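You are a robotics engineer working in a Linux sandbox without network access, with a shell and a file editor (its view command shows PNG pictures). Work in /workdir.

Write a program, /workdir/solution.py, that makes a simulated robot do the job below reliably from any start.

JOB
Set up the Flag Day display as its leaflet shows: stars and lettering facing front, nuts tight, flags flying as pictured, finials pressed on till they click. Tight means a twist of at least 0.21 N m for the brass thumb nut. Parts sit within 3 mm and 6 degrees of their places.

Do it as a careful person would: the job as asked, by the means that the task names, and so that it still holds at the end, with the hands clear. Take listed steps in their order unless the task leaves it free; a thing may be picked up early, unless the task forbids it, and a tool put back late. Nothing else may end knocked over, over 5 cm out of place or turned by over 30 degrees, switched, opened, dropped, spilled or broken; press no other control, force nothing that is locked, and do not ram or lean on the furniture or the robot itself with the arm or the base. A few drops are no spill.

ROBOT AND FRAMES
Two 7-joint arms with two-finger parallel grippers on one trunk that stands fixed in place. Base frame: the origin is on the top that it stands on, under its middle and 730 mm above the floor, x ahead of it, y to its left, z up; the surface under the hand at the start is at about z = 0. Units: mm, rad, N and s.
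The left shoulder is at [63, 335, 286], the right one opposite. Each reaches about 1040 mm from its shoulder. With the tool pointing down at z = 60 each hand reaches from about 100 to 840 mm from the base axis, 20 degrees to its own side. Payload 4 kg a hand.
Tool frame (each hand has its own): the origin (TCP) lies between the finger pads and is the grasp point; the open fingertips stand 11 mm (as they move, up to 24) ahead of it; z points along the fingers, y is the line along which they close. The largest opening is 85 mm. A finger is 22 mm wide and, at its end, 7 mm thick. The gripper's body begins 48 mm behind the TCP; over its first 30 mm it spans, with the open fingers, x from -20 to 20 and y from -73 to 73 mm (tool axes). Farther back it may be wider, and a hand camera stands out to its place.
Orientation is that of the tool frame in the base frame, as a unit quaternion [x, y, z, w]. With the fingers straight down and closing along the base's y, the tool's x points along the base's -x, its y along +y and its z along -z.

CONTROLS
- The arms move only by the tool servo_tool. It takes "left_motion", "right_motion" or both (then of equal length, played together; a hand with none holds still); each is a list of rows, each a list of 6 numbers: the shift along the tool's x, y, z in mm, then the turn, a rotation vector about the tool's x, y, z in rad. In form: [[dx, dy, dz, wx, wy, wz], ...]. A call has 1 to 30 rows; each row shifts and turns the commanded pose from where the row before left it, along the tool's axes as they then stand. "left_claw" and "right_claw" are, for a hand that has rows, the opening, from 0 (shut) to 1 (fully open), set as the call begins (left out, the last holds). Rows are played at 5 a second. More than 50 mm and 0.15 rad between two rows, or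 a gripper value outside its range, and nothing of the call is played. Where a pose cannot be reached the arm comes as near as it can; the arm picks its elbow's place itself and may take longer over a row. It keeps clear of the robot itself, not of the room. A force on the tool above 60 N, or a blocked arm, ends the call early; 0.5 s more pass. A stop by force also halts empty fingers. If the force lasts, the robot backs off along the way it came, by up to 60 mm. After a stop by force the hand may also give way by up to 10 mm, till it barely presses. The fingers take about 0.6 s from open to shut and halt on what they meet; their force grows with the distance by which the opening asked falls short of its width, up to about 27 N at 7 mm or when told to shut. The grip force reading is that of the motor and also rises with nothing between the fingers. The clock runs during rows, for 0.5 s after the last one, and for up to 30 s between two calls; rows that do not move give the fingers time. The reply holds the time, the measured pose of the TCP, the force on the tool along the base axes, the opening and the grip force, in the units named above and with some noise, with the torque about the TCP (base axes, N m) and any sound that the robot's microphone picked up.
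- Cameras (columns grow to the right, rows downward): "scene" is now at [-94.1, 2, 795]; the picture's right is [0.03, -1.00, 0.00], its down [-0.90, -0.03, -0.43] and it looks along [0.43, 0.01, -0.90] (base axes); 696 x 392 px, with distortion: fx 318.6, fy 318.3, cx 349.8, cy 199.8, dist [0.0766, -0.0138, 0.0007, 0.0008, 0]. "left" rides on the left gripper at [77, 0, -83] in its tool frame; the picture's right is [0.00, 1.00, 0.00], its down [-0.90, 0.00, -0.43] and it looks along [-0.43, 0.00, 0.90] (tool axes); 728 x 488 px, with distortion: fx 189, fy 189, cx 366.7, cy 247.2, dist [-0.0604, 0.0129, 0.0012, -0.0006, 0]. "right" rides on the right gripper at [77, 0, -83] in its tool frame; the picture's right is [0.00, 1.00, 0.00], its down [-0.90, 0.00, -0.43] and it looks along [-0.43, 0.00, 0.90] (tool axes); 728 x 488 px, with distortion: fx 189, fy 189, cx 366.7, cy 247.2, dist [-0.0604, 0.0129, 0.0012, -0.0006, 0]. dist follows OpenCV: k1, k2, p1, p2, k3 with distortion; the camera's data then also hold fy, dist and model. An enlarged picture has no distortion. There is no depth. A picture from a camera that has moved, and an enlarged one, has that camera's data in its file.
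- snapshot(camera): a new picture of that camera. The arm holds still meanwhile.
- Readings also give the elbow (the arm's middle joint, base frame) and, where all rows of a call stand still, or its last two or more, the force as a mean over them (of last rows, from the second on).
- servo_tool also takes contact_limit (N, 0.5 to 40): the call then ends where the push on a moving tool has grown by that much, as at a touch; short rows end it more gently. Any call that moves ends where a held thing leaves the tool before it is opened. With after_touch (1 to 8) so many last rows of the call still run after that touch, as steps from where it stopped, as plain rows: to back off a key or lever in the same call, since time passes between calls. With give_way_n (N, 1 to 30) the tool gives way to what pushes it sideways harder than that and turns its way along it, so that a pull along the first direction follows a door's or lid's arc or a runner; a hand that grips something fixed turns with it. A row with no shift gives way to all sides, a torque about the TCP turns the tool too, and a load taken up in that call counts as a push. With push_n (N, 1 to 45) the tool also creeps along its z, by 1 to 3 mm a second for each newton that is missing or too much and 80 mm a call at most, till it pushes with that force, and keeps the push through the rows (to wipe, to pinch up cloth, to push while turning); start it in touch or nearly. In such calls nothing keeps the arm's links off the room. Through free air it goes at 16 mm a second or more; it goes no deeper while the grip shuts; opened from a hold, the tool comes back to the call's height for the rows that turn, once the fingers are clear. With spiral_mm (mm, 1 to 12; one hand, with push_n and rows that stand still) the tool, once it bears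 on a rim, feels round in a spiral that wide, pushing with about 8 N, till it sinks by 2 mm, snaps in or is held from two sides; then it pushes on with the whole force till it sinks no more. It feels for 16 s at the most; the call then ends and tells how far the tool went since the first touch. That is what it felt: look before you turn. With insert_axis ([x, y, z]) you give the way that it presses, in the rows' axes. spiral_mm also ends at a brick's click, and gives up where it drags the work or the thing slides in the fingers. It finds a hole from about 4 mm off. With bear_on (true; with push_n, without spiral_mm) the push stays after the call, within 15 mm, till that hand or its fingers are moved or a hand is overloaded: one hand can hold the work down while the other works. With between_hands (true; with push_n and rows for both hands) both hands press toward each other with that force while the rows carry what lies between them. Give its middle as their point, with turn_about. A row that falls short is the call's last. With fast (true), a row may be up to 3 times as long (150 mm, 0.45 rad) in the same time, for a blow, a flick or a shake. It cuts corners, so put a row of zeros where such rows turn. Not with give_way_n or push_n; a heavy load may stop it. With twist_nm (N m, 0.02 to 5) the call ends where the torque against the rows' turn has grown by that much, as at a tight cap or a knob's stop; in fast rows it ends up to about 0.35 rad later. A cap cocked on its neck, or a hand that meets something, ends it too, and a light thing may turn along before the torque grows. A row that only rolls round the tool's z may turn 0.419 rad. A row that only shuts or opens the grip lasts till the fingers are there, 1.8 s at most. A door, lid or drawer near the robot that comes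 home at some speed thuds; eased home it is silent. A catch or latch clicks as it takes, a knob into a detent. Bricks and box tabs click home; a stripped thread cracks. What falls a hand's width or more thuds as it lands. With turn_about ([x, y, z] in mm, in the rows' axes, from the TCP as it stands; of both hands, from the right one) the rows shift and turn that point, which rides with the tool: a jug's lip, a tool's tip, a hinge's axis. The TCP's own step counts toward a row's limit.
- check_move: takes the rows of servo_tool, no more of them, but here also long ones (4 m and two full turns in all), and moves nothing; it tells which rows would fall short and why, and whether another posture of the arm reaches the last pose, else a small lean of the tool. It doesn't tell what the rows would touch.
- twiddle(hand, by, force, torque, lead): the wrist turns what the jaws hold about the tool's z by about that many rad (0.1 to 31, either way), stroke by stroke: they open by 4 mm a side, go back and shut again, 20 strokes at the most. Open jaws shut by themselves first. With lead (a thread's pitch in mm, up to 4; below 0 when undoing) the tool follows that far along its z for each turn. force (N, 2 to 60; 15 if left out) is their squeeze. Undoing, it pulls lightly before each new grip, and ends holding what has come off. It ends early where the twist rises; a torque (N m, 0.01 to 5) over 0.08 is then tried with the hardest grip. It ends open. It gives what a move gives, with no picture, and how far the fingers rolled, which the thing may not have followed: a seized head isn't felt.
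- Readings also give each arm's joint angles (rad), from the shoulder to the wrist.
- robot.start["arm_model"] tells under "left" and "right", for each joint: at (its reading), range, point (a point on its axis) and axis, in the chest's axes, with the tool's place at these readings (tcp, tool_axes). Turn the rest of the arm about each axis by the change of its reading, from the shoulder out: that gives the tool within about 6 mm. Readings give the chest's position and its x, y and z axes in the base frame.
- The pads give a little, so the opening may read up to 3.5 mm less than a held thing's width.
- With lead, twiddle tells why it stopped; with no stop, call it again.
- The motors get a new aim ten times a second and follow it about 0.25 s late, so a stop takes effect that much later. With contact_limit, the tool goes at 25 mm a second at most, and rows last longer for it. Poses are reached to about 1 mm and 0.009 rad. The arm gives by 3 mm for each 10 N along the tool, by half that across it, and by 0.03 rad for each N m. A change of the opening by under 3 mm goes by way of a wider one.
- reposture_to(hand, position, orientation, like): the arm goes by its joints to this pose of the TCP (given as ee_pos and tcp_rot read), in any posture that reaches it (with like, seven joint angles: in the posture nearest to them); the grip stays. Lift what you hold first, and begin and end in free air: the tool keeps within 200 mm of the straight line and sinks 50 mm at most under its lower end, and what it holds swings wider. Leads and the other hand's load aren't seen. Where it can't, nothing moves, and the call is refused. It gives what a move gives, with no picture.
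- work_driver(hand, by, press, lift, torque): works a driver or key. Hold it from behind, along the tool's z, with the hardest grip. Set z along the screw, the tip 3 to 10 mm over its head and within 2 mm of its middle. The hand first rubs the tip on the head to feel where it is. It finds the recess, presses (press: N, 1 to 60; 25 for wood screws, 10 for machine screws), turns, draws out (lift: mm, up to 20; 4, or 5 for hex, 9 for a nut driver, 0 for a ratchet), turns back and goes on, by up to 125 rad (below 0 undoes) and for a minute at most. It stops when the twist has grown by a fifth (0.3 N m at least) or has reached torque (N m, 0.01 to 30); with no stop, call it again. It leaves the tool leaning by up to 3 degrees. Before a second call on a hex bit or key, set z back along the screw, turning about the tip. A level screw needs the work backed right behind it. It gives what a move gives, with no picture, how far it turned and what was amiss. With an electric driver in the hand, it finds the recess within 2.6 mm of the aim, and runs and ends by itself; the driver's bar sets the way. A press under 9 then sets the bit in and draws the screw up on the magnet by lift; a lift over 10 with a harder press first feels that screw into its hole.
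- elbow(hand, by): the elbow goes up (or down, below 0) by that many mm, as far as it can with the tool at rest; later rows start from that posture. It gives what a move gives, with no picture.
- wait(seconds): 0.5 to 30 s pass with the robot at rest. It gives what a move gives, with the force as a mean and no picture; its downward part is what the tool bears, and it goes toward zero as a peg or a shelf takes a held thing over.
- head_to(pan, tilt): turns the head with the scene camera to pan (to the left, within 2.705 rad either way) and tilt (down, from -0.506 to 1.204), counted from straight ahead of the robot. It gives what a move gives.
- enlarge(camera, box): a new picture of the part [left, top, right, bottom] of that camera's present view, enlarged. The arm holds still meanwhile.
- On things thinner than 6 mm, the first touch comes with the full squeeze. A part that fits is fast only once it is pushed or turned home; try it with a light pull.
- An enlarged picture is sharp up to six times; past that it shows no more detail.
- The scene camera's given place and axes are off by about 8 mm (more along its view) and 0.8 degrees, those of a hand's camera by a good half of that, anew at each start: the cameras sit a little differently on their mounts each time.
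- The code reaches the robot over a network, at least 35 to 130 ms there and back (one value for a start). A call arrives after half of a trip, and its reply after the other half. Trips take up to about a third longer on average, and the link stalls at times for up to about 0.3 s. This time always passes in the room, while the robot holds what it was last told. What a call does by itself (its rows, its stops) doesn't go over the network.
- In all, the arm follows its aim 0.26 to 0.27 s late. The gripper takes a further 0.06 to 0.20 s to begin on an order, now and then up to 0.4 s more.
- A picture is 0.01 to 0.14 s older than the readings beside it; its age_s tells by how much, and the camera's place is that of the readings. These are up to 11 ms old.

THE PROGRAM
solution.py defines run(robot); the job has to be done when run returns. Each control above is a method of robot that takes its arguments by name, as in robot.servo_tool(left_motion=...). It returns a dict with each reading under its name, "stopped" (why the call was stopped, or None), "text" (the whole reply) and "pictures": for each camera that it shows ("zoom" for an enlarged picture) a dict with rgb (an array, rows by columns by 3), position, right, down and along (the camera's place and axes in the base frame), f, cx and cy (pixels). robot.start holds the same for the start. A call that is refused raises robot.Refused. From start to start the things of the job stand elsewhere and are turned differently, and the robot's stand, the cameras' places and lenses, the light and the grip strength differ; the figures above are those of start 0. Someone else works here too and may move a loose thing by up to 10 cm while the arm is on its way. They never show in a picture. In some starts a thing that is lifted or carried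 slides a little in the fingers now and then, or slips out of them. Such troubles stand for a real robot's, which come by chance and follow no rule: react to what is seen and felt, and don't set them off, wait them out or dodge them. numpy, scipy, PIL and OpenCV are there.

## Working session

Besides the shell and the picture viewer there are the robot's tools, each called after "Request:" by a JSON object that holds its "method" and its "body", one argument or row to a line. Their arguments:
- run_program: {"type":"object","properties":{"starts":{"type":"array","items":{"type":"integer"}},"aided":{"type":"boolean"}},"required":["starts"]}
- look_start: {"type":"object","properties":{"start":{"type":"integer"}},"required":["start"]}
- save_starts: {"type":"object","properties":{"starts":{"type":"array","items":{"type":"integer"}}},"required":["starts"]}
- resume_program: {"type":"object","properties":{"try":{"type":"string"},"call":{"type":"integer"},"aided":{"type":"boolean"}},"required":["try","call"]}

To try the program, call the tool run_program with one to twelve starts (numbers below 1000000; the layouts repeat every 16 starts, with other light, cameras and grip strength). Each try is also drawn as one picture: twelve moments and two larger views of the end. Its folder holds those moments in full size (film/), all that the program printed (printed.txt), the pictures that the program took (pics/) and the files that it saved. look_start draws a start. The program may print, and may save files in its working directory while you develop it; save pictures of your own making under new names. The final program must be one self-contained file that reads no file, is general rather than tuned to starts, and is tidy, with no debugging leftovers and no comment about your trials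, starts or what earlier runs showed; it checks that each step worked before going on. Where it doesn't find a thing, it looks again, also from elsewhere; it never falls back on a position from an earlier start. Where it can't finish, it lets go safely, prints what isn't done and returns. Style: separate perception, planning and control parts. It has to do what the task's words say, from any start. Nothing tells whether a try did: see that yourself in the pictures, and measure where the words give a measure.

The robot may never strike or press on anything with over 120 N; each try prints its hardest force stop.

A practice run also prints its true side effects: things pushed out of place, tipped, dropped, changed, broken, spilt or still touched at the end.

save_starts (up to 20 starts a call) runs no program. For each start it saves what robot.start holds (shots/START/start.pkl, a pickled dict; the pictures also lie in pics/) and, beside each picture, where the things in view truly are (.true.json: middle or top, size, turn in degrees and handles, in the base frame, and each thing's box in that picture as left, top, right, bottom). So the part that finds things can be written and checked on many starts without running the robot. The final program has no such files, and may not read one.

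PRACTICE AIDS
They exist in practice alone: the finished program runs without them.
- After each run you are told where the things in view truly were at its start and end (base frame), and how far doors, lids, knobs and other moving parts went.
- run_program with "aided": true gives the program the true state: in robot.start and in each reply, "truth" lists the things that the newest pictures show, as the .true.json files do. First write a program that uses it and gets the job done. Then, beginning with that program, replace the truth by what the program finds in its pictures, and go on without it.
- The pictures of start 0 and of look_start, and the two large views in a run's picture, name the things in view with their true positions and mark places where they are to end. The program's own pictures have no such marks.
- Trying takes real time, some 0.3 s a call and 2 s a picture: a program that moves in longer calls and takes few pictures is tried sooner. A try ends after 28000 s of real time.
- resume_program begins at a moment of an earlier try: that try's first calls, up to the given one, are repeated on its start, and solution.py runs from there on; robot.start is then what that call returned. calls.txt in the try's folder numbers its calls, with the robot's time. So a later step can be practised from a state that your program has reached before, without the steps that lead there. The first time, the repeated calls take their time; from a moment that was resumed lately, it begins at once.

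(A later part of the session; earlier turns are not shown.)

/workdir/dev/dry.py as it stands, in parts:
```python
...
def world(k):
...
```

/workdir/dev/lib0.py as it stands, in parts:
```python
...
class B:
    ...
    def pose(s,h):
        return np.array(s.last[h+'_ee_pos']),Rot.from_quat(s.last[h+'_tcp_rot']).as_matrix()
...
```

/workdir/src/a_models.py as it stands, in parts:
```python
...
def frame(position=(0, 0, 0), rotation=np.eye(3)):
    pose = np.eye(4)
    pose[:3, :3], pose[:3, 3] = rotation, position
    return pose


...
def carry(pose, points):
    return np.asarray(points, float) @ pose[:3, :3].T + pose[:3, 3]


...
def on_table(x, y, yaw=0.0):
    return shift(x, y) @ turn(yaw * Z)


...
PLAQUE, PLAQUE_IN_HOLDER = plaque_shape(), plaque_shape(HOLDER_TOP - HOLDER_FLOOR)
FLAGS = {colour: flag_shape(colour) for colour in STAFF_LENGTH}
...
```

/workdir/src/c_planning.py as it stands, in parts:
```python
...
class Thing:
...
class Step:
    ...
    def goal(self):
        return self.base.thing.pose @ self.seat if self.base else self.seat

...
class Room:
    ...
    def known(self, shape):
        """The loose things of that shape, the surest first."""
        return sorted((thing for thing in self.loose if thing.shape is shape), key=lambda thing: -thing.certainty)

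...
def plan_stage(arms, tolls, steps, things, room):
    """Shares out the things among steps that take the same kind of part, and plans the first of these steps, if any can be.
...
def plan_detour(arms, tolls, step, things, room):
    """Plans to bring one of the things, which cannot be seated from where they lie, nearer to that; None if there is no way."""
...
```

```bash
cd /workdir; sed -n 1,400p src/e_job.py
```

```text
# ======================================================================================
# The job
# ======================================================================================

def around(pose, points, margin):
    """The points as the pose carries them, spread out by the margin."""
    return np.vstack([carry(pose, points) + margin * way for way in np.vstack([np.eye(3), -np.eye(3)])])


def square(centre, half, top=0.0):
    return block((centre[0] - half, centre[0] + half), (centre[1] - half, centre[1] + half), (0, top))


class Workplace:
    """The robot at its table: gets the hands about and keeps what is known of the room up to date."""

    def __init__(self, robot):
        self.link = Link(robot)
        self.head, self.hands = Head(self.link), {side: Hand(self.link, side) for side in ("left", "right")}
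        self.hand = None        # the hand that is at work; the other one is parked
        self.searches = 0       # how often a part has gone missing
        columns = [hand.arm.boxes(hand.posture)[0] for hand in self.hands.values()]
        self.room = Room(columns, min(-430.0, self.hands["right"].rightmost() - 12))

    # ---- Getting about ----

    def other(self, hand):
        return self.hands["left" if hand.side == "right" else "right"]

    def obstacles(self, hand=None):
        other = self.other(hand or self.hand)
        return self.room.boxes() + other.arm.boxes(other.posture)

    def travel(self, goal, posture):
        self.hand.travel(goal, posture, self.obstacles())

    def park(self, hand):
        if np.abs(hand.posture - hand.arm.parked)[:6].max() > 0.1:
            hand.travel(hand.arm.forward(hand.arm.parked[None])[0][0], hand.arm.parked, self.obstacles(hand))

    def take_over(self, hand):
        """Brings that hand into play."""
        if self.hand is not hand:
            if self.hand:
                self.park(self.hand)
            self.hand = hand
        if not hand.calibrated:
            self.calibrate()

    def go_to_view(self, target, span, **wishes):
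        """Brings a camera to where it sees the target: the working hand's or, if that cannot and is free, the other's."""
        first, second = self.hand, self.other(self.hand)
        for hand in [first, second] if first.calibrated and second.calibrated and not first.load else [first]:
            bulk, other = hand.bulk() if hand.load else hand_balls(FULL_OPENING), self.other(hand).arm
            tool, posture, cost = best_viewpoint(hand.arm, target, span, bulk, self.room.boxes() + other.boxes(other.parked), **wishes)
            if np.isfinite(cost):
                if hand is second:
                    self.take_over(hand)
                if not hand.load:
                    hand.set_fingers(FULL_OPENING)
                return self.travel(tool, posture)
        raise Setback("no place to look from")

    # ---- Looking ----

    def look(self, points, screens=()):
        """A view from the working hand that knows what stands in the way."""
        fixed = TRUNK + [leaflet.boxes()[0] for leaflet in self.room.leaflets] + self.room.columns
        return self.hand.look(points, fixed + list(screens))

    def find_foot(self):
        """Finds the foot and the leaflets with the head's camera."""
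        for pan in (-0.15, 0.3, -0.6):
            view = self.head.look(pan)
            leaflets = [Thing(LEAFLET, pose) for pose in find_leaflets(view)]
            view.screens = TRUNK + [box for hand in self.hands.values() for box in hand.arm.boxes(hand.posture)]
            view.screens += [leaflet.boxes()[0] for leaflet in leaflets]
            fits = [fit for _, fit in find_on_table(view, [standing(FOOT)], lambda point: 100 < point[0] < 650)]
            if fits and leaflets:
                self.room.foot, self.room.leaflets = Thing(FOOT, max(fits, key=lambda fit: fit.count).pose), leaflets
                return
        raise Setback("the foot is not in sight")

    def calibrate(self):
        """Measures where the hand's camera really sits, and where the foot is, from views around the foot."""
        hand, foot, views = self.hand, self.room.foot, []
        span = max([260] + [box.corners()[:, 2].max() + 170 for box in boxes_of(self.room.mounted)])
        for offset, azimuth in ((0, -90), (-75, 180), (75, 180), (0, 90)):
            self.go_to_view(foot.pose[:3, 3] + offset * Y, span, azimuth=azimuth * DEG)
            if hand.camera.wood is None:
                hand.look()
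            views.append(self.look(around(foot.pose, FOOT.points, 30), boxes_of(self.room.mounted)))
        guesses = [fit.pose for view in views[1:3] for _, fit in find_on_table(view, [standing(FOOT)])] if not self.room.mounted else []
        guess = min(guesses, key=lambda pose: distance(pose, foot.pose), default=foot.pose)
        fit, mount = fit_mount(views, hand.mount, guess)
        for view in views:
            view.pose = view.tool @ mount
        pose = face_by_holes(FOOT, views, fit.pose) if not self.room.mounted else fit.pose
        if not fit.holds(0.6) or pose is None:
            raise Setback("the foot is not clear in the pictures")
        fit, hand.mount = fit_mount(views, mount, pose)
        trace("calibrated", fit.pose, fit)
        hand.calibrated = True
        self.room.move_foot(fit.pose)

    def refind_display(self):
        """Looks from two sides whether the foot, with what is mounted on it, has been moved, and where to."""
        def refined(pose):
            for view, screens in zip(views, fixed):
                view.screens = screens + [box.moved(pose @ inverse(foot.pose)) for box in boxes_of(self.room.mounted)]
            return fit_on_table(FOOT, views, pose, 6)

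        foot, views = self.room.foot, []
        span, asides = (320, (-0.7, 0.7)) if self.hand.load in (PLINTH, ARCH) else (400, (0.0,))    # these block the view ahead
        for azimuth in (-90, 90):
            self.go_to_view(foot.pose[:3, 3], span, azimuth=azimuth * DEG, asides=asides)
            views.append(self.look(square(foot.pose[:3, 3], 230), self.hand.load_boxes()))
        fixed, top = [view.screens for view in views], [foot, *self.room.mounted[:2]][-1]
        raised = (top.shape, shift(z=top.pose[2, 3]))
        found = [fit.pose for view in views for _, fit in find_on_table(view, [raised], lambda point: np.linalg.norm(point - top.pose[:3, 3]) < 170)]
        found = [min((pose, pose @ turn(np.pi * Z)), key=lambda option: angle_between(option, top.pose)) for pose in found]
        fit = max((refined(pose @ inverse(top.pose) @ foot.pose) for pose in [top.pose] + found), key=lambda option: option.score)
        trace("display", inverse(foot.pose) @ fit.pose, fit, show=(views[0], FOOT, fit.pose))
        if fit.holds(0.7) and np.linalg.norm(carry(fit.pose, FOOT.points) - carry(foot.pose, FOOT.points), axis=1).max() > 2:
            self.room.move_foot(fit.pose)

    def on_free_table(self, point):
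        behind = any(y > 0 and abs(x) < LEAFLET_HALF for x, y, _ in (carry(inverse(leaflet.pose), point) for leaflet in self.room.leaflets))
        near = 30 < point[0] < 720 and point[1] < self.room.foot.pose[1, 3] + 500
        return near and not behind and self.room.foot.boxes()[0].gaps(point) > 5

    def note(self, outline, fit, views):
        """Enters a loose part that was seen, or sharpens what is known of it."""
        thing = Thing(PLAQUE if outline is PLAQUE_IN_HOLDER else outline, fit.pose, fit.score, outline)
        if outline is ARCH:
            thing.pose = face_by_holes(ARCH, views, fit.pose)
        elif outline is PLAQUE_IN_HOLDER:
            thing.pose = face_by_lettering(views, fit.pose) if fit.holds(0.85, 0.6) and fit.count > 22 else None
        elif outline is PLAQUE:
            faced = face_by_stars(views, fit.pose)
            thing.pose, thing.face_known = (fit.pose, False) if faced is None else (faced, True)
        if thing.pose is None:
            return
        same = [known for known in self.room.known(thing.shape) if np.linalg.norm(known.middle() - thing.middle()) < 16]
        if all(known.certainty < thing.certainty for known in same):
            self.room.loose = [known for known in self.room.loose if known not in same] + [thing]
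            if outline is PLAQUE_IN_HOLDER:
                self.room.stands[HOLDER] = self.room.known(PLAQUE)[0].pose @ shift(z=-HOLDER_FLOOR)

    def overlook(self, centre, azimuth=None):
        """A view of the table around that spot."""
        self.go_to_view(centre * (1, 1, 0), 330, azimuth=azimuth)
        return self.look(square(centre, 170), boxes_of(self.room.mounted))

    def scan(self, centre):
        """Notes the parts that stand around that spot."""
        view = self.overlook(centre)
        for shapes in ([PLINTH], [ARCH], [NUT, FINIAL], [PLAQUE]):
            for outline, fit in find_on_table(view, [standing(shape) for shape in shapes], self.on_free_table):
                trace("seen", outline.name, fit.pose, fit)
                self.note(outline, fit, [view])

    def examine(self, thing):
        """Looks from two sides how a loose part really lies; forgets it if it is not there."""
        shape, views = thing.shape, []
        across = unit(thing.pose[:3, 1] * (1, 1, 0) + 0.2 * Y)
        try:
            for side in (across, -across):
                self.go_to_view(thing.middle(), 210 + shape.reach, side=side)
                views.append(self.look(around(thing.pose, shape.points, 25), boxes_of(self.room.mounted)))
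        finally:
            self.room.loose.remove(thing)
        outline, fit = locate_loose(shape, views, thing.pose, self.room.stand_boxes())
        trace("examined", outline.name, fit.pose, fit, show=(views[0], outline, fit.pose))
        trace("examined", show=(views[1], outline, fit.pose))
        if fit.holds(0.7):
            self.note(outline, fit, views)

    def scan_rack(self):
        centre, views = self.room.foot.pose[:3, 3] - 270 * Y, []
        for dx in (90, -90):
            self.go_to_view(centre + (dx, 110, 100), 300, azimuth=-90 * DEG)
            views.append(self.look(square(centre, 190, 190), boxes_of(self.room.mounted)))
        rack = find_rack(views, np.arange(60, 620, 2.0), np.arange(centre[1] - 220, centre[1] + 150, 2.0))
        if len(filled_slots(views, rack)) < 3:      # too few staffs to tell where the rack stands
            rack = self.room.stands.get(RACK)
        if rack is None:
            raise Setback("the rack of flags is not in sight")
        slots = filled_slots(views, rack)
        trace("rack", rack, slots)
        self.room.loose = [thing for thing in self.room.loose if thing.shape not in FLAGS.values()]
        self.room.loose += [Thing(FLAGS[RACK_ORDER[k]], rack @ rack_slot(k)) for k in slots]
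        self.room.stands[RACK] = rack
        beyond = RACK.moved(rack).corners()[:, 1].min() - BANNER_LENGTH
        edge = find_table_edge(views, np.arange(beyond - 250, beyond, 2.0))
        trace("edge", edge, beyond)
        self.room.right_limit = min(self.room.right_limit, beyond - 30 if edge is None else edge + 5)

    def spots_from(self, near):
        """Spots that cover the table, from that one outwards."""
        spots = [np.array([x, self.room.foot.pose[1, 3] + dy, 0.0]) for x, dy in product((190, 420), (-220, -20, 180, 380))]
        return [near] + sorted(spots, key=lambda spot: np.linalg.norm(spot - near))

    def survey(self):
        for hand in self.hands.values():
            self.park(hand)
        self.find_foot()
        with suppress(Setback):     # its camera is best measured while the foot is bare
            self.take_over(self.hands["left"])
        self.take_over(self.hands["right"])
        foot = self.room.foot.pose[:3, 3]
        for dx, dy in ((110, 0), (-130, 0), (-40, 250)):
            self.scan(foot + (dx, dy, 0))
        self.scan_rack()
        for spot in self.spots_from(foot + (-100, 100, 0))[:6]:
            if any(self.room.missing(shape, self.room.things()) for shape in KIT if shape not in FLAGS.values()):
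                with suppress(Setback):
                    self.scan(spot)
        for thing in self.room.things():
            trace(thing.shape.name, thing.pose, thing.certainty)

    def look_again(self, shape, near):
        """Looks for a missing part, from ever other sides: near that spot, and everywhere if there is no other one to go on with."""
        def unclaimed(point):
            return self.on_free_table(point) and all(np.linalg.norm((point - thing.middle())[:2]) > 12 for thing in self.room.loose)

        self.searches += 1
        if shape in FLAGS.values():
            return self.scan_rack()
        known, spots = len(self.room.known(shape)), self.spots_from(near)
        itinerary = [(0.0, near), (2.0, near)] + ([] if known else list(product((0.0, 2.0), spots[1:])))
        for azimuth, spot in itinerary:
            with suppress(Setback):
                found = find_on_table(self.overlook(spot, azimuth + self.searches), ways_to_lie(shape), unclaimed)
                for _, fit in sorted(found, key=lambda pair: -pair[1].score)[:2]:
                    trace("seen", shape.name, fit.pose, fit)
                    self.room.loose.append(Thing(shape, fit.pose))
                    self.examine(self.room.loose[-1])
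                    if len(self.room.known(shape)) > known:
                        return

    def sight_flag(self, step, finial=None):
        """Where the flag of that step really is and how its banner flies; None if it, or the finial on it, is not there."""
        flag = Thing(step.shape, sagged(step.goal(), SOCKET_DEPTH / 2))
        banner, normal = flag.boxes()[1], self.room.foot.pose[:3, 1]
        top = carry(flag.pose @ finial_seat(flag.shape.colour), FINIAL.points)
        screens = boxes_of(thing for thing in self.room.mounted if thing not in (step.thing, finial))
        best, needed = None, 0.45
        for attempt in range(3):
            if attempt or not self.hand.sees(np.vstack([banner.corners(), top]), normal):
                azimuth = (None, 90 * DEG, -90 * DEG)[attempt]
                self.go_to_view(banner.pose[:3, 3], 190 + 40 * attempt, azimuth=azimuth, across=normal, asides=(0.0, -0.8, 0.8))
            view = self.look(np.vstack([around(flag.pose, flag.shape.points, 15), around(np.eye(4), top, 8), banner.corners()]), screens)
            fits = fit_crowned_staff(flag.shape, view, flag.pose) if finial else [fit_mounted_staff(flag.shape, view, flag.pose)]
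            pose, agreement = find_banner(flag.shape, view, fits[0].pose)
            trace("flag", *fits, inverse(flag.pose) @ pose, agreement, show=(view, flag.shape, fits[0].pose))
            if all(fit.holds(0.4) for fit in fits) and agreement > needed:
                best, needed = pose, agreement
            if needed > (0.85 if finial else 0.45):
                break
        return best


class Handling:
    """Takes one part, in the working hand, from where it lies to the seat of its step."""

    def __init__(self, place, step):
        self.place, self.room, self.hand = place, place.room, place.hand
        self.step, self.shape = step, step.shape
        self.like = np.eye(4)       # how the part is to be turned in its seat, among the turns that are alike
        self.correction = np.eye(4)     # takes the seat to where the hand's camera sees it
        self.source = None          # the part as it lay
        self.grip = None            # the grip that was tried on it
        self.taken_at = None        # the tool's pose when it took the part
        self.way_out = Z            # the way the hand came in

    def goal(self):
        return self.correction @ self.step.goal() @ self.like

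    def offset(self):
        """Where the held part is, in the frame of its seat."""
        return inverse(self.goal()) @ self.hand.held

    def tool_for(self, offset):
        return self.goal() @ offset @ inverse(self.hand.in_hand)

    # ---- Taking and letting go ----

    def fetch(self, plan):
        hand, thing, grip = self.hand, plan.thing, plan.grip.tool
        hand.set_fingers(self.step.width + self.step.play)
        self.place.travel(plan.pick.hover, plan.pick.posture)
        self.room.loose.remove(thing)
        view = hand.look(around(thing.pose, self.shape.points, 12), boxes_of([self.room.foot] + self.room.mounted) + self.room.stand_boxes())
        if self.shape in FLAGS.values() and upright(thing.pose):
            view.screens += thing.boxes()[1:]
            fit, needed = fit_staff(self.shape, view, plan.pick.part, -150, 0.008), 0.55
        else:
            fit, needed = fit_on_table(thing.outline or self.shape, [view], plan.pick.part, 8), 0.62
        trace("pick", self.step.name, plan.pick.part, fit, show=(view, self.shape, fit.pose))
        if not fit.holds(needed) or distance(fit.pose, thing.pose) > 8:
            raise Setback(f"the part for the {self.step.name} is not where it was")
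        self.room.loose = [other for other in self.room.loose if not thing.overlaps(other)]
        goal, self.way_out = fit.pose @ grip, unit(plan.pick.hover[:3, 3] - (plan.pick.part @ grip)[:3, 3])
        self.grip = plan.grip
        hand.feel_towards(goal, 6.0)
        if distance(hand.tool, goal) > 4:
            raise Setback(f"the fingers met something on their way to the part for the {self.step.name}")
        hand.squeeze()
        if not hand.holds(self.step.width):
            raise Setback(f"the fingers missed the part for the {self.step.name}")
        self.source, self.taken_at = replace(thing, pose=fit.pose), hand.tool
        hand.load, hand.in_hand = self.shape, frame((inverse(hand.tool) @ goal)[:3, 3] * (1, 0, 1)) @ inverse(grip)
        hand.move_by(self.source.way_out(), 10.0)

    def let_go(self):
        self.hand.set_fingers(max(self.step.width, self.hand.opening) + 5)
        self.hand.load = None
        self.hand.move_by(HOVER * self.way_out)

    def put_back(self):
        """Sets the held part down where it was taken from."""
        back = Handling(self.place, self.step.towards(self.source.pose))
        back.hover()
        if back.step.entry > 1:
            back.enter(np.eye(4), 4.0)
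        self.hand.feel_towards(frame(-8 * back.way_out) @ back.tool_for(LEVEL), 4.0, 1.5)
        back.let_go()
        self.room.loose.append(replace(self.source, pose=back.goal()))

    def set_down(self):
        """Lowers the part, as it is held, onto a free spot of the table."""
        hand, bulk = self.hand, self.hand.bulk()
        lowest = (carry(hand.tool, bulk[:, :3])[:, 2] - bulk[:, 3]).min()
        tools = np.array([shift(*(spot - hand.held[:3, 3])[:2], 30 - lowest) @ hand.tool for spot in self.room.free_spots()])
        costs, postures = rate(hand.arm, tools[:, None], bulk, self.place.obstacles())
        if not np.isfinite(costs.min()):
            raise DeadEnd(f"there is no room to set the {self.step.name} down")
        self.place.travel(tools[costs.argmin()], postures[costs.argmin()])
        hand.feel_towards(shift(z=-45) @ hand.aim, 3.0, 2.0)
        self.way_out = Z
        self.let_go()

    # ---- Measuring ----

    def sight_held_staff(self):
        """Finds the held flag's staff in a close picture of its lower end; if that is not where it was, in a wide one first.
        A staff of the arch's colour is held over the table for that."""
        def locate(in_hand, margin, swing):
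            screens = boxes_of(self.room.mounted) + [Box.spanning((-12, 12), (-6, 6), (-20, 24)).moved(hand.tool)]
            view = self.place.look(around(hand.tool @ in_hand, np.outer((0, 90), Z), margin), screens)
            fit = locate_held_staff(self.shape, view, view.tool @ in_hand, hand.pads, swing)
            trace("staff", inverse(view.tool @ hand.in_hand) @ fit.pose, fit, show=(view, self.shape, fit.pose))
            return view, fit

        hand, station = self.hand, self.hand.aim
        if self.step.base and self.shape.colour == ARCH.colour:
            display = boxes_of([self.room.foot] + self.room.mounted)
            hand.move_by(sidestep(hand.arm, station, hand.held[:3, 3], self.room.foot.pose[:3, 1], hand.bulk(), self.place.obstacles(), display))
        sights = [locate(hand.in_hand, 26, 35.0)]
        if not sights[0][1].holds(0.73, 0.33):
            wide, rough = locate(hand.in_hand, 75, 110.0)
            if distance(rough.pose, sights[0][1].pose) > 5:
                sights.append(locate(inverse(wide.tool) @ rough.pose, 26, 8.0))
        if distance(hand.aim, station) > 1:
            hand.glide(station, 12.0)
        return max(sights, key=lambda sight: sight[1].support + sight[1].weakest)

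    def measure_grip(self, slide=2.0):
        """Measures how the part sits in the fingers; slide is how far it may have slid along its own z.
        Returns how far that is from what was thought."""
        hand, shape, before = self.hand, self.shape, self.hand.in_hand
        if not hand.holds(self.step.width):
            raise Setback(f"the {self.step.name} slipped out of the fingers")
        if shape in FLAGS.values():
            view, fit = self.sight_held_staff()
        else:
            view = self.place.look(around(hand.held, shape.points, 12), boxes_of(self.room.mounted))
            fit = locate_held(shape, view, view.tool @ hand.in_hand, hand.pads, slide)
        trace("in hand", inverse(view.tool @ hand.in_hand) @ fit.pose, fit, show=(view, shape, fit.pose))
        if fit.holds(0.5):
            hand.in_hand = inverse(view.tool) @ fit.pose
        return np.linalg.norm(carry(hand.in_hand, shape.points) - carry(before, shape.points), axis=1).max()

    def measure_base(self):
        """Measures the part that this one goes on, in the same pose of the hand. Returns whether it is plainly in its place."""
        if not self.step.base:
            return True
        base, seat = self.step.base.thing, self.step.goal()
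        screens = self.hand.load_boxes()
        screens += boxes_of(thing for thing in self.room.mounted if thing is not base and (base.shape is FOOT or thing.shape is not PLINTH))
        if base.shape in FLAGS.values():
            view = self.place.look(carry(seat, block((-25, 25), (-25, 25), (-60, 30))), screens + base.boxes()[1:])
            fit, play = fit_staff(base.shape, view, base.pose, SOCKET_DEPTH / 2, 0.003), 11.0
        else:
            view = self.place.look(around(base.pose, base.shape.points, 10), screens)
            fit, play = fit_pose(base.shape, [view], base.pose, base.pose, (1, 1, 0, 0, 0, 0.01), 4), 2.2
        trace("base", (inverse(seat) @ fit.pose @ inverse(base.pose) @ seat)[:3, 3], fit, show=(view, base.shape, fit.pose))
```

```bash
cd /workdir; sed -n 401,800p src/e_job.py
```

```text
        near = distance(fit.pose @ inverse(base.pose) @ seat, seat) < play
        self.correction = fit.pose @ inverse(base.pose) if near and fit.holds(0.5) else np.eye(4)
        return near and fit.holds(0.65)

    def hover(self, tried=None):
        """Brings the held part over its seat, and measures both there."""
        doubted = False
        for _ in range(5):
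            reach = plan_hover(self.hand.arm, self.step, inverse(self.hand.in_hand), self.place.obstacles(), tried)
            self.like, self.way_out = inverse(self.step.goal()) @ reach.part, self.step.way_out()
            self.place.travel(reach.hover, reach.posture)
            moved = self.measure_grip()
            if self.taken_at is not None and self.shape in FLAGS.values() and moved < 4:
                self.source.pose = self.taken_at @ self.hand.in_hand
            self.taken_at = None
            if moved > 7:
                continue
            if self.measure_base() or doubted:
                return
            self.place.refind_display()
            doubted = True
        raise Setback(f"the {self.step.name} cannot be brought over its seat")

    # ---- Seating ----

    def enter(self, stance, depth, rounds=(2, 8, 14)):
        """Feels the held part, in that pose relative to its seat, into the seat's mouth and that much deeper.
        rounds tells how many spots are tried from one measuring to the next."""
        hand, mouth = self.hand, self.step.entry

        def tool_at(height):
            return self.tool_for(stance @ shift(*search.aim, height))

        for number, pecks in enumerate(rounds):
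            if number:
                hand.move_by(18 * self.way_out)
                self.measure_grip(0.4)
                self.measure_base()
            search = HoleSearch()
            hand.feel_towards(tool_at(mouth + 3), 4.0)
            for peck in range(pecks):
                top = tool_at((inverse(stance) @ self.offset())[2, 3] + 1.5 * (peck > 0))
                rows = rows_between(hand.aim, top, 3.0) + [STILL] + rows_between(top, tool_at(mouth - depth - 2.5), 0.8)
                hand.play(rows[:29] + [STILL], contact_limit=3.0)
                *spot, height = (inverse(stance) @ self.offset())[:3, 3]
                trace("enter", search.aim, inverse(stance) @ self.offset())
                if not hand.holds(self.step.width):
                    raise Setback(f"the {self.step.name} slipped out of the fingers")
                if height < mouth - depth:
                    hand.in_hand = hand.in_hand @ shift(*-(spot + search.aim) / 2)
                    return
                search.missed_at(np.array(spot))
            if abs(mouth - height) > 0.9:
                hand.in_hand = hand.in_hand @ shift(z=mouth - height)
        raise Setback(f"the {self.step.name} does not go in")

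    def touch_off(self):
        """Touches the top of the stud beside the nut's bore, which tells how far the nut stands out of the fingers."""
        hand, mouth, beside = self.hand, self.step.entry, frame(4 * self.hand.tool[:3, 1])
        hand.feel_towards(beside @ self.tool_for(shift(z=mouth + 4)), 3.0)
        if not hand.press_towards(beside @ self.tool_for(shift(z=mouth - 6)), 2.5):
            raise Setback(f"the stud for the {self.step.name} is not felt")
        trace("touch off", self.offset())
        hand.in_hand = hand.in_hand @ shift(z=mouth - self.offset()[2, 3])
        hand.move_by(4 * self.way_out)
        self.measure_grip(0.1)

    def stir(self):
        """Moves a part that has caught on a stud's shoulder to and fro, in ever other directions, while it bears on it."""
        height, beats = self.offset()[2, 3], np.arange(1, 29)
        sways = 1.3 * np.sin(beats * np.pi / 4) * np.array([np.cos(0.13 * beats), np.sin(0.13 * beats)])
        offsets = [shift(x, y, height - min(0.4 * beat, 1.5 + 0.04 * beat)) @ turn(0.005 * np.sin(0.55 * beat) * Z)
                   for x, y, beat in zip(*sways, beats)]
        self.hand.play(rows_through([self.hand.aim] + [self.tool_for(offset) for offset in offsets]))

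    def slide_home(self):
        hand, leeway = self.hand, 9.0 if self.shape in FLAGS.values() else 2.5       # a staff may have slid in the fingers unseen
        for attempt in range(8):
            if attempt:
                self.stir()
                trace("stirred", self.offset())
            if self.offset()[2, 3] > 6:
                hand.feel_towards(self.tool_for(shift(z=3)), 6.0, 2.5)
            touched = hand.press_towards(self.tool_for(shift(z=min(self.offset()[2, 3], 0) - 6)), 4.0 + 0.7 * attempt)
            trace("home", self.offset())
            if touched and self.offset()[2, 3] < (leeway if attempt > 1 else 2.5):
                return
            if self.offset()[2, 3] < -8:
                break
        raise Setback(f"the {self.step.name} does not come home")

    def slot_in(self):
        """Sets the plaque in with its held end first, and draws that end against the end of the slot."""
        hand, end = self.hand, np.sign(inverse(self.hand.in_hand)[0, 3]) * X

        def slanted(inset, height, angle):
            return frame((PLAQUE_HALF - inset) * end + height * Z) @ turn(angle * np.cross(Z, end)) @ frame(-PLAQUE_HALF * end)

        self.enter(slanted(6, 0, 6 * DEG), 4.0)
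        for height, angle, force in ((5, 6 * DEG, 4.0), (1, 0.0, 4.0), (-3, 0.0, 6.0)):
            inset = PLAQUE_HALF - carry(inverse(self.goal()) @ hand.aim @ hand.in_hand, PLAQUE_HALF * end) @ end
            hand.feel_towards(self.tool_for(slanted(inset + 0.5, height, angle)), force, 1.0)
            touched = hand.press_towards(frame((inset + 5) * self.goal()[:3, :3] @ end) @ hand.aim, 2.5)
            trace("drawn", self.offset())
        if not touched or self.offset()[2, 3] > 6:
            raise Setback(f"the {self.step.name} does not settle in its slot")

    def press_on(self):
        """Presses the finial on till it clicks: as it is held, and if it slides in the fingers, on its point."""
        hand, clicks = self.hand, self.place.link.clicks
        for depth, force in ((5.5, 11.0), (9.0, 14.0)):
            touched = hand.press_towards(self.tool_for(shift(z=-depth)), force)
            trace("pressed", force, self.offset())
            if self.place.link.clicks > clicks:
                return
        if self.offset()[2, 3] > 2 or not touched:
            raise Setback(f"the {self.step.name} does not go onto the staff")
        hand.set_fingers(self.step.width + 5)
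        hand.load = None
        for force in (16.0, 26.0):
            tips, over = hand.aim @ shift(z=fingertip(4)), self.goal() @ shift(z=FINIAL_HEIGHT + 12)
            hand.glide(frame(over[:3, 3] - tips[:3, 3]) @ hand.aim, 10.0)
            hand.set_fingers(4.0)
            hand.press_towards(frame(-26 * self.way_out) @ hand.aim, force)
            if self.place.link.clicks > clicks:
                return hand.move_by(12 * self.way_out)
        raise Setback(f"the {self.step.name} does not click")

    def screw_down(self):
        """Turns the nut, which is held on the start of its thread, stroke by stroke till it is tight."""
        hand, width, goal, lead = self.hand, self.step.width, self.goal(), THREAD_PITCH / (2 * np.pi)
        back, forth = free_roll(hand.arm, hand.posture, hand_balls(width + 9) + (0, 0, -3, 0), self.place.obstacles())
        trace("roll", back, forth)
        if forth - back < 0.7:
            raise Setback(f"no room to turn the {self.step.name}")
        first = [self.tool_for(shift(z=THREAD_LENGTH - 0.5 - lead * roll) @ turn(-roll * Z))
                 for roll in np.arange(0, min(forth, 3.0) + 0.01, 0.13)]
        hand.play(rows_through([hand.aim] + first))
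        turned = roll = 0.13 * (len(first) - 1)
        hand.load, seated = None, False
        for _ in range(int(75 / (forth - back)) + 3):
            height = 0.0 if seated else max(THREAD_LENGTH - lead * turned, 0.0)
            start = goal @ shift(z=height) @ turn(-back * Z) @ grip_at(2.3, 0, 0, 0, width).tool
            there = hand.aim @ turn((back - roll) * Z)
            hand.play([STILL] * 2 + rolling_rows(back - roll) + rows_between(there, start, 5.0), width + 8)
            if seated:
                hand.squeeze()
                twists = []
                for _ in range(int(min(2.4, forth - back) / 0.15)):
                    hand.play(rolling_rows(0.15), 0.0)
                    twists.append(-hand.reading("torque") @ hand.tool[:3, 2])
                trace("twists", np.array(twists))
                if max(twists) > TIGHT:
                    return
                roll, seated = back + 0.15 * len(twists), False
            else:
                reply = hand.play([STILL] * 3 + rolling_rows(forth - back, min(height, lead * (forth - back))), 0.0, twist_nm=0.16)
                roll = back + (-heading(inverse(goal @ turn(-back * Z)) @ hand.tool @ TOOL_DOWN) + 0.3) % (2 * np.pi) - 0.3
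                turned, seated = turned + roll - back, bool(reply["stopped"])
                trace("stroke", turned, hand.posture, hand.reading("elbow"))
                if not hand.holds(width):
                    raise Setback(f"the {self.step.name} is not on its stud")
        raise Setback(f"the {self.step.name} does not get tight")

    def insert(self):
        if self.shape is PLAQUE:
            self.slot_in()
        elif self.shape is NUT:
            self.touch_off()
            self.enter(np.eye(4), 1.3)
            self.screw_down()
        elif self.shape is FINIAL:
            self.enter(np.eye(4), 3.0, rounds=(2, 2, 3))
            self.press_on()
        else:
            self.enter(np.eye(4), 6.0)
            self.slide_home()

    def turn_flag(self, plan, angle):
        """Turns a flag in its socket by its finial."""
        hand, finial = self.hand, plan.pick.part
        self.way_out = finial[:3, 2]
        hand.set_fingers(self.step.width + self.step.play)
        self.place.travel(plan.pick.hover, plan.pick.posture)
        hand.feel_towards(finial @ plan.grip.tool, 3.0)
        if distance(hand.tool, finial @ plan.grip.tool) < 5:
            hand.squeeze()
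        if hand.holds(self.step.width):
            hand.glide(finial @ turn(angle * Z) @ plan.grip.tool, 1.0)
        self.let_go()

    def back_out(self):
        """Draws the held part out of its seat, if it is in or near it."""
        x, y, height = self.offset()[:3, 3]
        if np.hypot(x, y) < 25 and -30 < height < self.step.entry + 15:
            self.hand.feel_towards(frame((self.step.entry + 20 - height) * self.way_out) @ self.hand.aim, 10.0)

    def seat(self):
        for attempt in range(4):
            try:
                if attempt == 2:
                    self.place.refind_display()
                self.hover(self.goal() if attempt else None)
                checkpoint(self.place, step=self.step, like=self.like)
                return self.insert()
            except Setback as setback:
                trace("setback while seating:", setback)
                if not self.hand.load or not self.hand.holds(self.step.width):
                    raise
                self.back_out()
        raise Setback(f"the {self.step.name} cannot be seated")

    def inspect(self):
        """Checks that the part sits in its place, and enters it as mounted; or else, if it is there at all, as loose."""
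        goal = self.step.goal() @ self.like
        if self.shape in FLAGS.values():
            self.step.thing = Thing(self.shape, sagged(goal, SOCKET_DEPTH / 2))
            self.room.mounted.append(self.step.thing)
            try:
                pose = self.place.sight_flag(self.step)
            finally:
                self.room.mounted.pop()
                self.step.thing = None
        elif self.shape is FINIAL:
            pose = goal
        else:
            screens = boxes_of(thing for thing in [self.room.foot] + self.room.mounted if self.shape is not PLINTH)
            view = self.place.look(around(goal, self.shape.points, 12), screens)
            fit = locate_seated(self.shape, view, goal)
            trace("inspect", self.step.name, goal, fit, show=(view, self.shape, fit.pose))
            pose = fit.pose if fit.holds(0.3) else None
        true_state(self.place, self.step)
        if pose is None:
            raise Setback(f"the {self.step.name} is not seen in its place")
        askew = (inverse(goal) @ pose)[2, 3] > 2.8 or goal[:3, 2] @ pose[:3, 2] < np.cos(4.5 * DEG)
        if askew and self.shape is not NUT and not self.step.retaken:
            trace("MISPLACED", inverse(goal) @ pose)
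            self.step.retaken = True
            self.room.loose.append(Thing(self.shape, pose, np.inf))
            raise Setback(f"the {self.step.name} sits askew")
        if self.shape in FLAGS.values():
            goal = sagged(goal, SOCKET_DEPTH / 2) @ turn(heading(inverse(goal) @ pose) * Z)
        self.step.thing = Thing(self.shape, goal)
        self.room.mounted.append(self.step.thing)

    def break_off(self):
        """After a setback: frees the hand, and returns the spot near which the part should be."""
        hand = self.hand
        if self.grip:
            self.grip.cost += 0.15      # so that another one gets its turn
        if hand.load and hand.holds(self.step.width):
            try:
                self.put_back()
            except Setback as setback:
                trace("not put back:", setback)
                hand.feel_towards(shift(z=45) @ hand.aim, 10.0)
                self.set_down()
        else:
            hand.load = None
            hand.set_fingers(max(self.step.width, hand.opening) + 5)
            hand.feel_towards(frame(40 * self.way_out) @ hand.aim, 10.0)
        return hand.tool[:3, 3] * (1, 1, 0)


class Job:
    """Goes through the leaflet's steps, and tries again after setbacks."""
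    SETBACKS = 10        # in a row

    def __init__(self, robot):
        self.place = Workplace(robot)
        self.arms = [hand.arm for hand in self.place.hands.values()]
        self.foot, self.stages = leaflet_steps()
        self.handling = None
        self.last_spot = None       # where a part was last missed

    def persist(self, action):
        for remaining in reversed(range(self.SETBACKS)):
            try:
                return action()
            except Setback as setback:
                trace("SETBACK", setback)
                if self.handling:
                    handling, self.handling = self.handling, None
                    self.last_spot = handling.break_off()
                if not remaining:
                    raise

    def do_one_of(self, steps):
        place, room, shape = self.place, self.place.room, steps[0].shape
        checkpoint(place)
        if room.missing(shape, room.things()) and (self.last_spot is not None or not room.known(shape)):
            place.look_again(shape, room.foot.pose[:3, 3] if self.last_spot is None else self.last_spot)
        self.last_spot = None
        if not room.known(shape):
            raise DeadEnd(f"no part for the {steps[0].name} is to be found")
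        things = room.known(shape)[:len(steps)]
        plan = plan_stage(self.arms, self.tolls(), steps, things, room) if things[0].face_known else None
        if plan is None:
            self.make_ready(steps[0], things)
            raise Setback(f"the part for the {steps[0].name} had to be moved first")
        handling = self.fetch(plan)
        handling.seat()
        handling.let_go()
        self.handling, self.last_spot = None, plan.step.goal()[:3, 3]
        handling.inspect()
        self.last_spot = None

    def fetch(self, plan):
        trace("plan", plan.step.name, plan.arm.side, plan.cost, plan.grip.tool, plan.step.goal())
        self.place.take_over(self.place.hands[plan.arm.side])
        self.handling = Handling(self.place, plan.step)
        self.handling.fetch(plan)
        return self.handling

    def make_ready(self, step, things):
        """Moves or turns a part that cannot be seated from where it lies."""
        room = self.place.room
        plan = plan_detour(self.arms, self.tolls(), step, things, room)
        if plan is None:
            room.loose.remove(things[0])
            raise Setback(f"the part for the {step.name} cannot be got at")
        handling = self.fetch(plan)
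        handling.source, handling.taken_at = replace(plan.thing, pose=plan.step.seat, outline=None), None
        handling.put_back()
        self.handling = None
        if step.shape not in FLAGS.values():
            self.place.examine(room.loose[-1])

    def do_all(self):
        if self.foot.thing is None:
            self.persist(self.place.survey)
            self.foot.thing = self.place.room.foot
        for steps in self.stages:
            while todo := [step for step in steps if step.thing is None]:
                self.persist(lambda: self.do_one_of(todo))
        checkpoint(self.place)
        for tolerance in STRAIGHT:
            if not any([self.persist(lambda: self.straighten(finial, tolerance)) for finial in self.stages[-1]]):
                return
        raise Setback("the flags do not stay straight")

    def straighten(self, finial, tolerance):
        """Looks how the flag under that finial flies and, if need be, turns it. Returns whether it had to."""
        place, flag = self.place, finial.base
        pose = place.sight_flag(flag, finial.thing)
        if pose is None:
            raise Setback(f"the {flag.name} is not seen with its finial")
        flag.thing.pose = pose
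        finial.thing.pose, twist = finial.goal(), flag.twist()
        trace("twist", flag.name, twist / DEG)
        true_state(place, flag)
        if abs(twist) < tolerance:
            return False
        plan = plan_regrip(self.arms, self.tolls(), finial, place.room)
        place.take_over(place.hands[plan.arm.side])
        self.handling = Handling(place, finial)
        self.handling.turn_flag(plan, -twist)
        self.handling, flag.thing.pose = None, pose @ turn(-twist * Z)
        return True

    def tolls(self):
        """What it costs to bring each hand into play."""
        return {side: 0.0 if hand is self.place.hand else 0.25 if hand.calibrated else 0.5 for side, hand in self.place.hands.items()}

    def undone(self):
        return [step.name for steps in self.stages for step in steps if step.thing is None]


def run(robot):
    job = Job(robot)
    try:
        job.do_all()
    except (Setback, DeadEnd) as reason:
        trace('STOPPED', reason)
        print(f"Stopped, because {reason}. Not done: {', '.join(job.undone()) or 'the last check'}.")
    if job.place.hand and not job.place.hand.load:
        with suppress(Setback):
            job.place.park(job.place.hand)
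```

```bash
cd /workdir/dev; cat build.sh; cat ck.py; cat dry.py; cat sum.sh; cat off.py; cat x1.py x2.py x3.py; nproc; ls ../runs | tail -30 | tr '\n' ' '
```

```text
#!/bin/bash
# build.sh [state.pkl [experiment.py]]
cd /workdir; cat src/[a-e]_*.py dev/tail.py > solution.py
[ -n "$1" ] && echo "RESUME = '/workdir/runs/$1'" >> solution.py
[ -n "$2" ] && cat dev/$2 >> solution.py
python3 -m py_compile solution.py && echo built
from off import *
import os
_cwd=os.getcwd(); os.makedirs('/tmp/ck',exist_ok=True); os.chdir('/tmp/ck')
exec(compile(open('/workdir/dev/tail.py').read(),'tail','exec'),G.__dict__); os.chdir(_cwd)
G.trace=lambda *a,**k: None
G.checkpoint=G.trace
class R: start={}; Refused=Exception
def restore(run,n): return G._restore(R(),f'/workdir/runs/{run}/state_{n}.pkl')
F=G._f
from t9 import *
import sys
class R: pass
def world(k):
    s=pickle.load(open(f'/workdir/shots/{k}/start.pkl','rb')); r=R(); r.start=s; r.Refused=Exception
    job=Job(r); P=job.place; room=P.room; th=truth(k)
    room.foot=[t for t in th if t.shape is FOOT][0]; room.loose=[t for t in th if t.shape is not FOOT]; job.foot.thing=room.foot
    v=P.head.camera.view(s['pictures']['scene'],stated_pose(s['pictures']['scene']))
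    ls=find_leaflets(v); fp=room.foot.pose[:3,3]
    if not any(abs(l[1,3]-fp[1])<200 for l in ls): ls.append(on_table(fp[0]+200,fp[1]+50,-90*DEG))
    room.leaflets=[Thing(LEAFLET,l) for l in ls]
    w=room.known(FLAGS['white'])[0]; rack=w.pose@shift(z=-RACK_FLOOR); room.stands[RACK]=rack
    room.right_limit=min(room.right_limit,fp[1]-(480 if k==3 else 452))
    room.stands[HOLDER]=room.known(PLAQUE)[0].pose@shift(z=-HOLDER_FLOOR)
    return job
def dry(k):
    job=world(k); P=job.place; room=P.room; arms=[h.arm for h in P.hands.values()]; side='right'; cal={'right'}; out=[]; t0=time.time()
    for steps in job.stages:
        while todo:=[s for s in steps if s.thing is None]:
            tolls={s:0 if s==side else .25 if s in cal else .5 for s in ('left','right')}
            plan=plan_stage(arms,tolls,todo,room.known(todo[0].shape)[:len(todo)],room)
            if plan is None: out.append('FAIL[%s %s]'%([s.name for s in todo],[t.pose[:2,3] for t in room.known(todo[0].shape)])); print(k,' '.join(out),flush=True); return job
            side=plan.arm.side; cal.add(side); room.loose.remove(plan.thing); st=plan.step
            other=[a for a in arms if a is not plan.arm][0]; boxes=room.boxes()+other.boxes(other.parked)
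            reach=seat_reaches(plan.arm,st,[plan.grip.tool],boxes)[0]; start=frame(plan.thing.way_out())@plan.pick.part@plan.grip.tool
            q=plan.arm.solve(start[None],plan.pick.posture[2])[0][0]
            try: n=len(plan_route(plan.arm,start,q,reach.hover,reach.posture,carried_bulk(st.shape,inverse(plan.grip.tool),st.width),boxes))
            except Setback: n=99
            tilt=np.arccos(-plan.grip.tool[2,2])/DEG
            out.append('%s%s:%.1f%s%s'%(''.join(w[0] for w in st.name.split() if w not in('of','the')),'@L' if side=='left' else '',plan.cost,'/%d'%tilt if tilt>20 else '',{2:'',3:'v',99:'NOROUTE'}[n]))
            st.thing=Thing(st.shape,sagged(reach.part,15) if st.shape in FLAGS.values() else reach.part); room.mounted.append(st.thing)
    print(k,' '.join(out),'%.0fs'%(time.time()-t0),flush=True)
if __name__=='__main__':
    for k in map(int,sys.argv[1:]): dry(k)
#!/bin/bash
# sum.sh RUNPREFIX : a short account of each try
for d in /workdir/runs/$1_*; do echo "== $(basename $d) $(tail -1 $d/log.txt)"
awk '/^[0-9]+ /{n=$1} /^\* plan /{if(p)printf "%s:%d ",p,k; p=substr($0,8); sub(/ <.*/,"",p); gsub(/finial of the/,"F",p); gsub(/ flag/,"",p); gsub(/left/,"l",p); gsub(/right/,"r",p); gsub(/ /,"_",p); k=0} /^\* enter/{k++} /SETBACK|setback|STOPPED|MISPLACED|REFUSED|Error|heard=(thud|[^s])|searched in hand/{m=substr($0,1,110); sub(/searched in hand.*/,"searched",m); sub(/setback while seating/,"sb",m); sub(/REFUSED.*/,"REFUSED",m); if(m!=last && ++c<14) printf "\n !%s[%s] %s ", n, p, m; last=m} /^\* twist /{printf "t%s ", $NF} END{printf "%s:%d\n",p,k}' $d/log.txt; done
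import sys,pickle,glob,time,types
G=types.ModuleType('G'); sys.modules['G']=G
exec(compile(''.join(open(f).read() for f in sorted(glob.glob('/workdir/src/[a-e]_*.py'))),'src','exec'),G.__dict__)
from G import *
from mont import mont
np.set_printoptions(precision=2,suppress=True,linewidth=200)
def overlay(v,items):
    im=v.rgb.copy()
    for shape,pose in items:
        pts,n,h=visible_edges(shape,inverse(v.pose)@pose,v)
        for u,hh in zip(v.project(carry(pose,pts)),h): cv2.circle(im,(int(u[0]*16),int(u[1]*16)),12,(255,255,0) if hh else (0,255,0),-1,cv2.LINE_AA,4)
    return im
def show(T): return '(%.2f %.2f %.2f yaw %.2f tilt %.2f)'%(*T[:3,3],heading(T)/DEG,np.arccos(min(1,abs(T[2,2])))/DEG)
G.trace=lambda *a,**k: None
G.checkpoint=G.trace
def load(run,n):
    d=pickle.load(open(f'/workdir/runs/{run}/v{n}.pkl','rb'))
    v=View(dict(rgb=cv2.imdecode(d['png'],1),f=d['f'],cx=d['centre'][0],cy=d['centre'][1]),d['pose']); v.wood,v.tool,v.opening,v.in_hand=d['wood'],d['tool'],d['opening'],d['in_hand']
    v.screens=[getattr(G,k)(p,h) for k,p,h in d['screens']]; return v
import json
def pic(path):
    d=json.load(open(path+'.json')); d['rgb']=cv2.imread(path+'.png')[:,:,::-1]; return d
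def experiment(job):
    H = job.handling; H.insert(); H.let_go(); H.inspect(); job.handling = None
    job.place.link.robot.first = dict(job.place.link.robot.first, truth=1)
    SHIFT['arch'] = (-50, 40, 0.2); SHIFT['left nut'] = (30, -60, -0.1); SHIFT['right nut'] = (40, 10, 0.1)
    for steps in job.stages[1:3]:
        while todo := [step for step in steps if step.thing is None]:
            job.persist(lambda: job.do_one_of(todo))
def experiment(job):
    H = job.handling
    for k in range(4):
        H.hover(); H.insert(); trace('DONE', H.offset())
        H.back_out()
def experiment(job):
    H = job.handling; h = H.hand; H.hover(); true = h.in_hand
    for a in (25, -25, 15, -15, 35, -35):
        p = shift(z=16); h.in_hand = p @ turn(a * DEG * Y) @ inverse(p) @ true; trace('SWING', a)
        H.hover(); trace('RESULT', inverse(true) @ h.in_hand); h.in_hand = true
2
034_start14 034_start2 034_start7 035_start101 035_start102 035_start103 035_start104 035_start105 035_start106 035_start107 035_start108 035_start109 035_start110 035_start111 035_start112 036_start108 037_start104 038_start104 039_start113 039_start114 039_start115 039_start116 039_start117 039_start118 039_start119 039_start120 039_start121 039_start122 039_start123 039_start124 
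```

```bash
cd /workdir/dev; cat > t60.py <<'E'
from dry import *
import sys
def test(k):
    job=world(k); P=job.place; room=P.room; arms=job.arms; tolls={'right':0,'left':.25}
    st={s.name:s for S in job.stages for s in S}
    for n in ('plinth','arch'):
        room.loose.remove(room.known(st[n].shape)[0]); st[n].thing=Thing(st[n].shape,st[n].goal()); room.mounted.append(st[n].thing)
    st['white flag'].thing=Thing(FLAGS['white'],st['white flag'].goal())
    for name in ('left nut','plaque','finial of the white flag'):
        step=st[name]; orig=room.known(step.shape)[0]
        for rest in step.shape.falls[::-1]:
            room.loose.remove(orig) if orig in room.loose else None
            spot=orig.pose[:2,3]+((45,0) if step.shape is PLAQUE else (0,0))
            th=Thing(step.shape,on_table(*spot,1.0)@frame(-carry(rest,step.shape.middle)*(1,1,0))@rest); out=[]; t0=time.time()
            for i in range(4):
                room.loose.append(th)
                plan=plan_stage(arms,tolls,[step],[th],room)
                if plan: out.append('SEAT %s %.1f'%(plan.arm.side,plan.cost)); room.loose.remove(th); break
                plan=plan_detour(arms,tolls,step,[th],room); room.loose.remove(th)
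                if not plan: out.append('FAIL'); break
                th=Thing(step.shape,plan.step.seat); out.append('-> %s %.1f z%s tool z %s'%(plan.arm.side,plan.cost,th.pose[:3,2].round(1),(plan.pick.part@plan.grip.tool)[:3,2].round(1)))
            print(k,name,rest[:3,2].round(1),' '.join(out),'%.0fs'%(time.time()-t0),flush=True)
for k in map(int,sys.argv[1:]): test(k)
E
(timeout 500 python3 t60.py 0 3 > /tmp/a.txt 2>&1 &) ; timeout 500 python3 dry.py 0 7; timeout 300 python3 t60.py 7; cat /tmp/a.txt
```

```text
Traceback (most recent call last):
  File "/workdir/dev/t60.py", line 23, in <module>
    for k in map(int,sys.argv[1:]): test(k)
                                    ~~~~^^^
  File "/workdir/dev/t60.py", line 4, in test
    job=world(k); P=job.place; room=P.room; arms=job.arms; tolls={'right':0,'left':.25}
  File "/workdir/dev/dry.py", line 6, in world
    job=Job(r); P=job.place; room=P.room; th=truth(k)
                                             ~~~~~^^^
  File "/workdir/dev/t9.py", line 9, in truth
    sh=NAMES[t['name']]; T=on_table(*t['centre'][:2],t['yaw']*DEG)@sh.rests[0]@shift(-37*('flag' in sh.name))
                                                                   ^^^^^^^^
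AttributeError: 'Shape' object has no attribute 'rests'Traceback (most recent call last):
  File "/workdir/dev/dry.py", line 34, in <module>
    for k in map(int,sys.argv[1:]): dry(k)
                                    ~~~^^^
  File "/workdir/dev/dry.py", line 17, in dry
    job=world(k); P=job.place; room=P.room; arms=[h.arm for h in P.hands.values()]; side='right'; cal={'right'}; out=[]; t0=time.time()
  File "/workdir/dev/dry.py", line 6, in world
    job=Job(r); P=job.place; room=P.room; th=truth(k)
                                             ~~~~~^^^
  File "/workdir/dev/t9.py", line 9, in truth
    sh=NAMES[t['name']]; T=on_table(*t['centre'][:2],t['yaw']*DEG)@sh.rests[0]@shift(-37*('flag' in sh.name))
                                                                   ^^^^^^^^
AttributeError: 'Shape' object has no attribute 'rests'
Traceback (most recent call last):
  File "/workdir/dev/t60.py", line 23, in <module>
    for k in map(int,sys.argv[1:]): test(k)
                                    ~~~~^^^
  File "/workdir/dev/t60.py", line 4, in test
    job=world(k); P=job.place; room=P.room; arms=job.arms; tolls={'right':0,'left':.25}
  File "/workdir/dev/dry.py", line 6, in world
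    job=Job(r); P=job.place; room=P.room; th=truth(k)
                                             ~~~~~^^^
  File "/workdir/dev/t9.py", line 9, in truth
    sh=NAMES[t['name']]; T=on_table(*t['centre'][:2],t['yaw']*DEG)@sh.rests[0]@shift(-37*('flag' in sh.name))
                                                                   ^^^^^^^^
AttributeError: 'Shape' object has no attribute 'rests'
```

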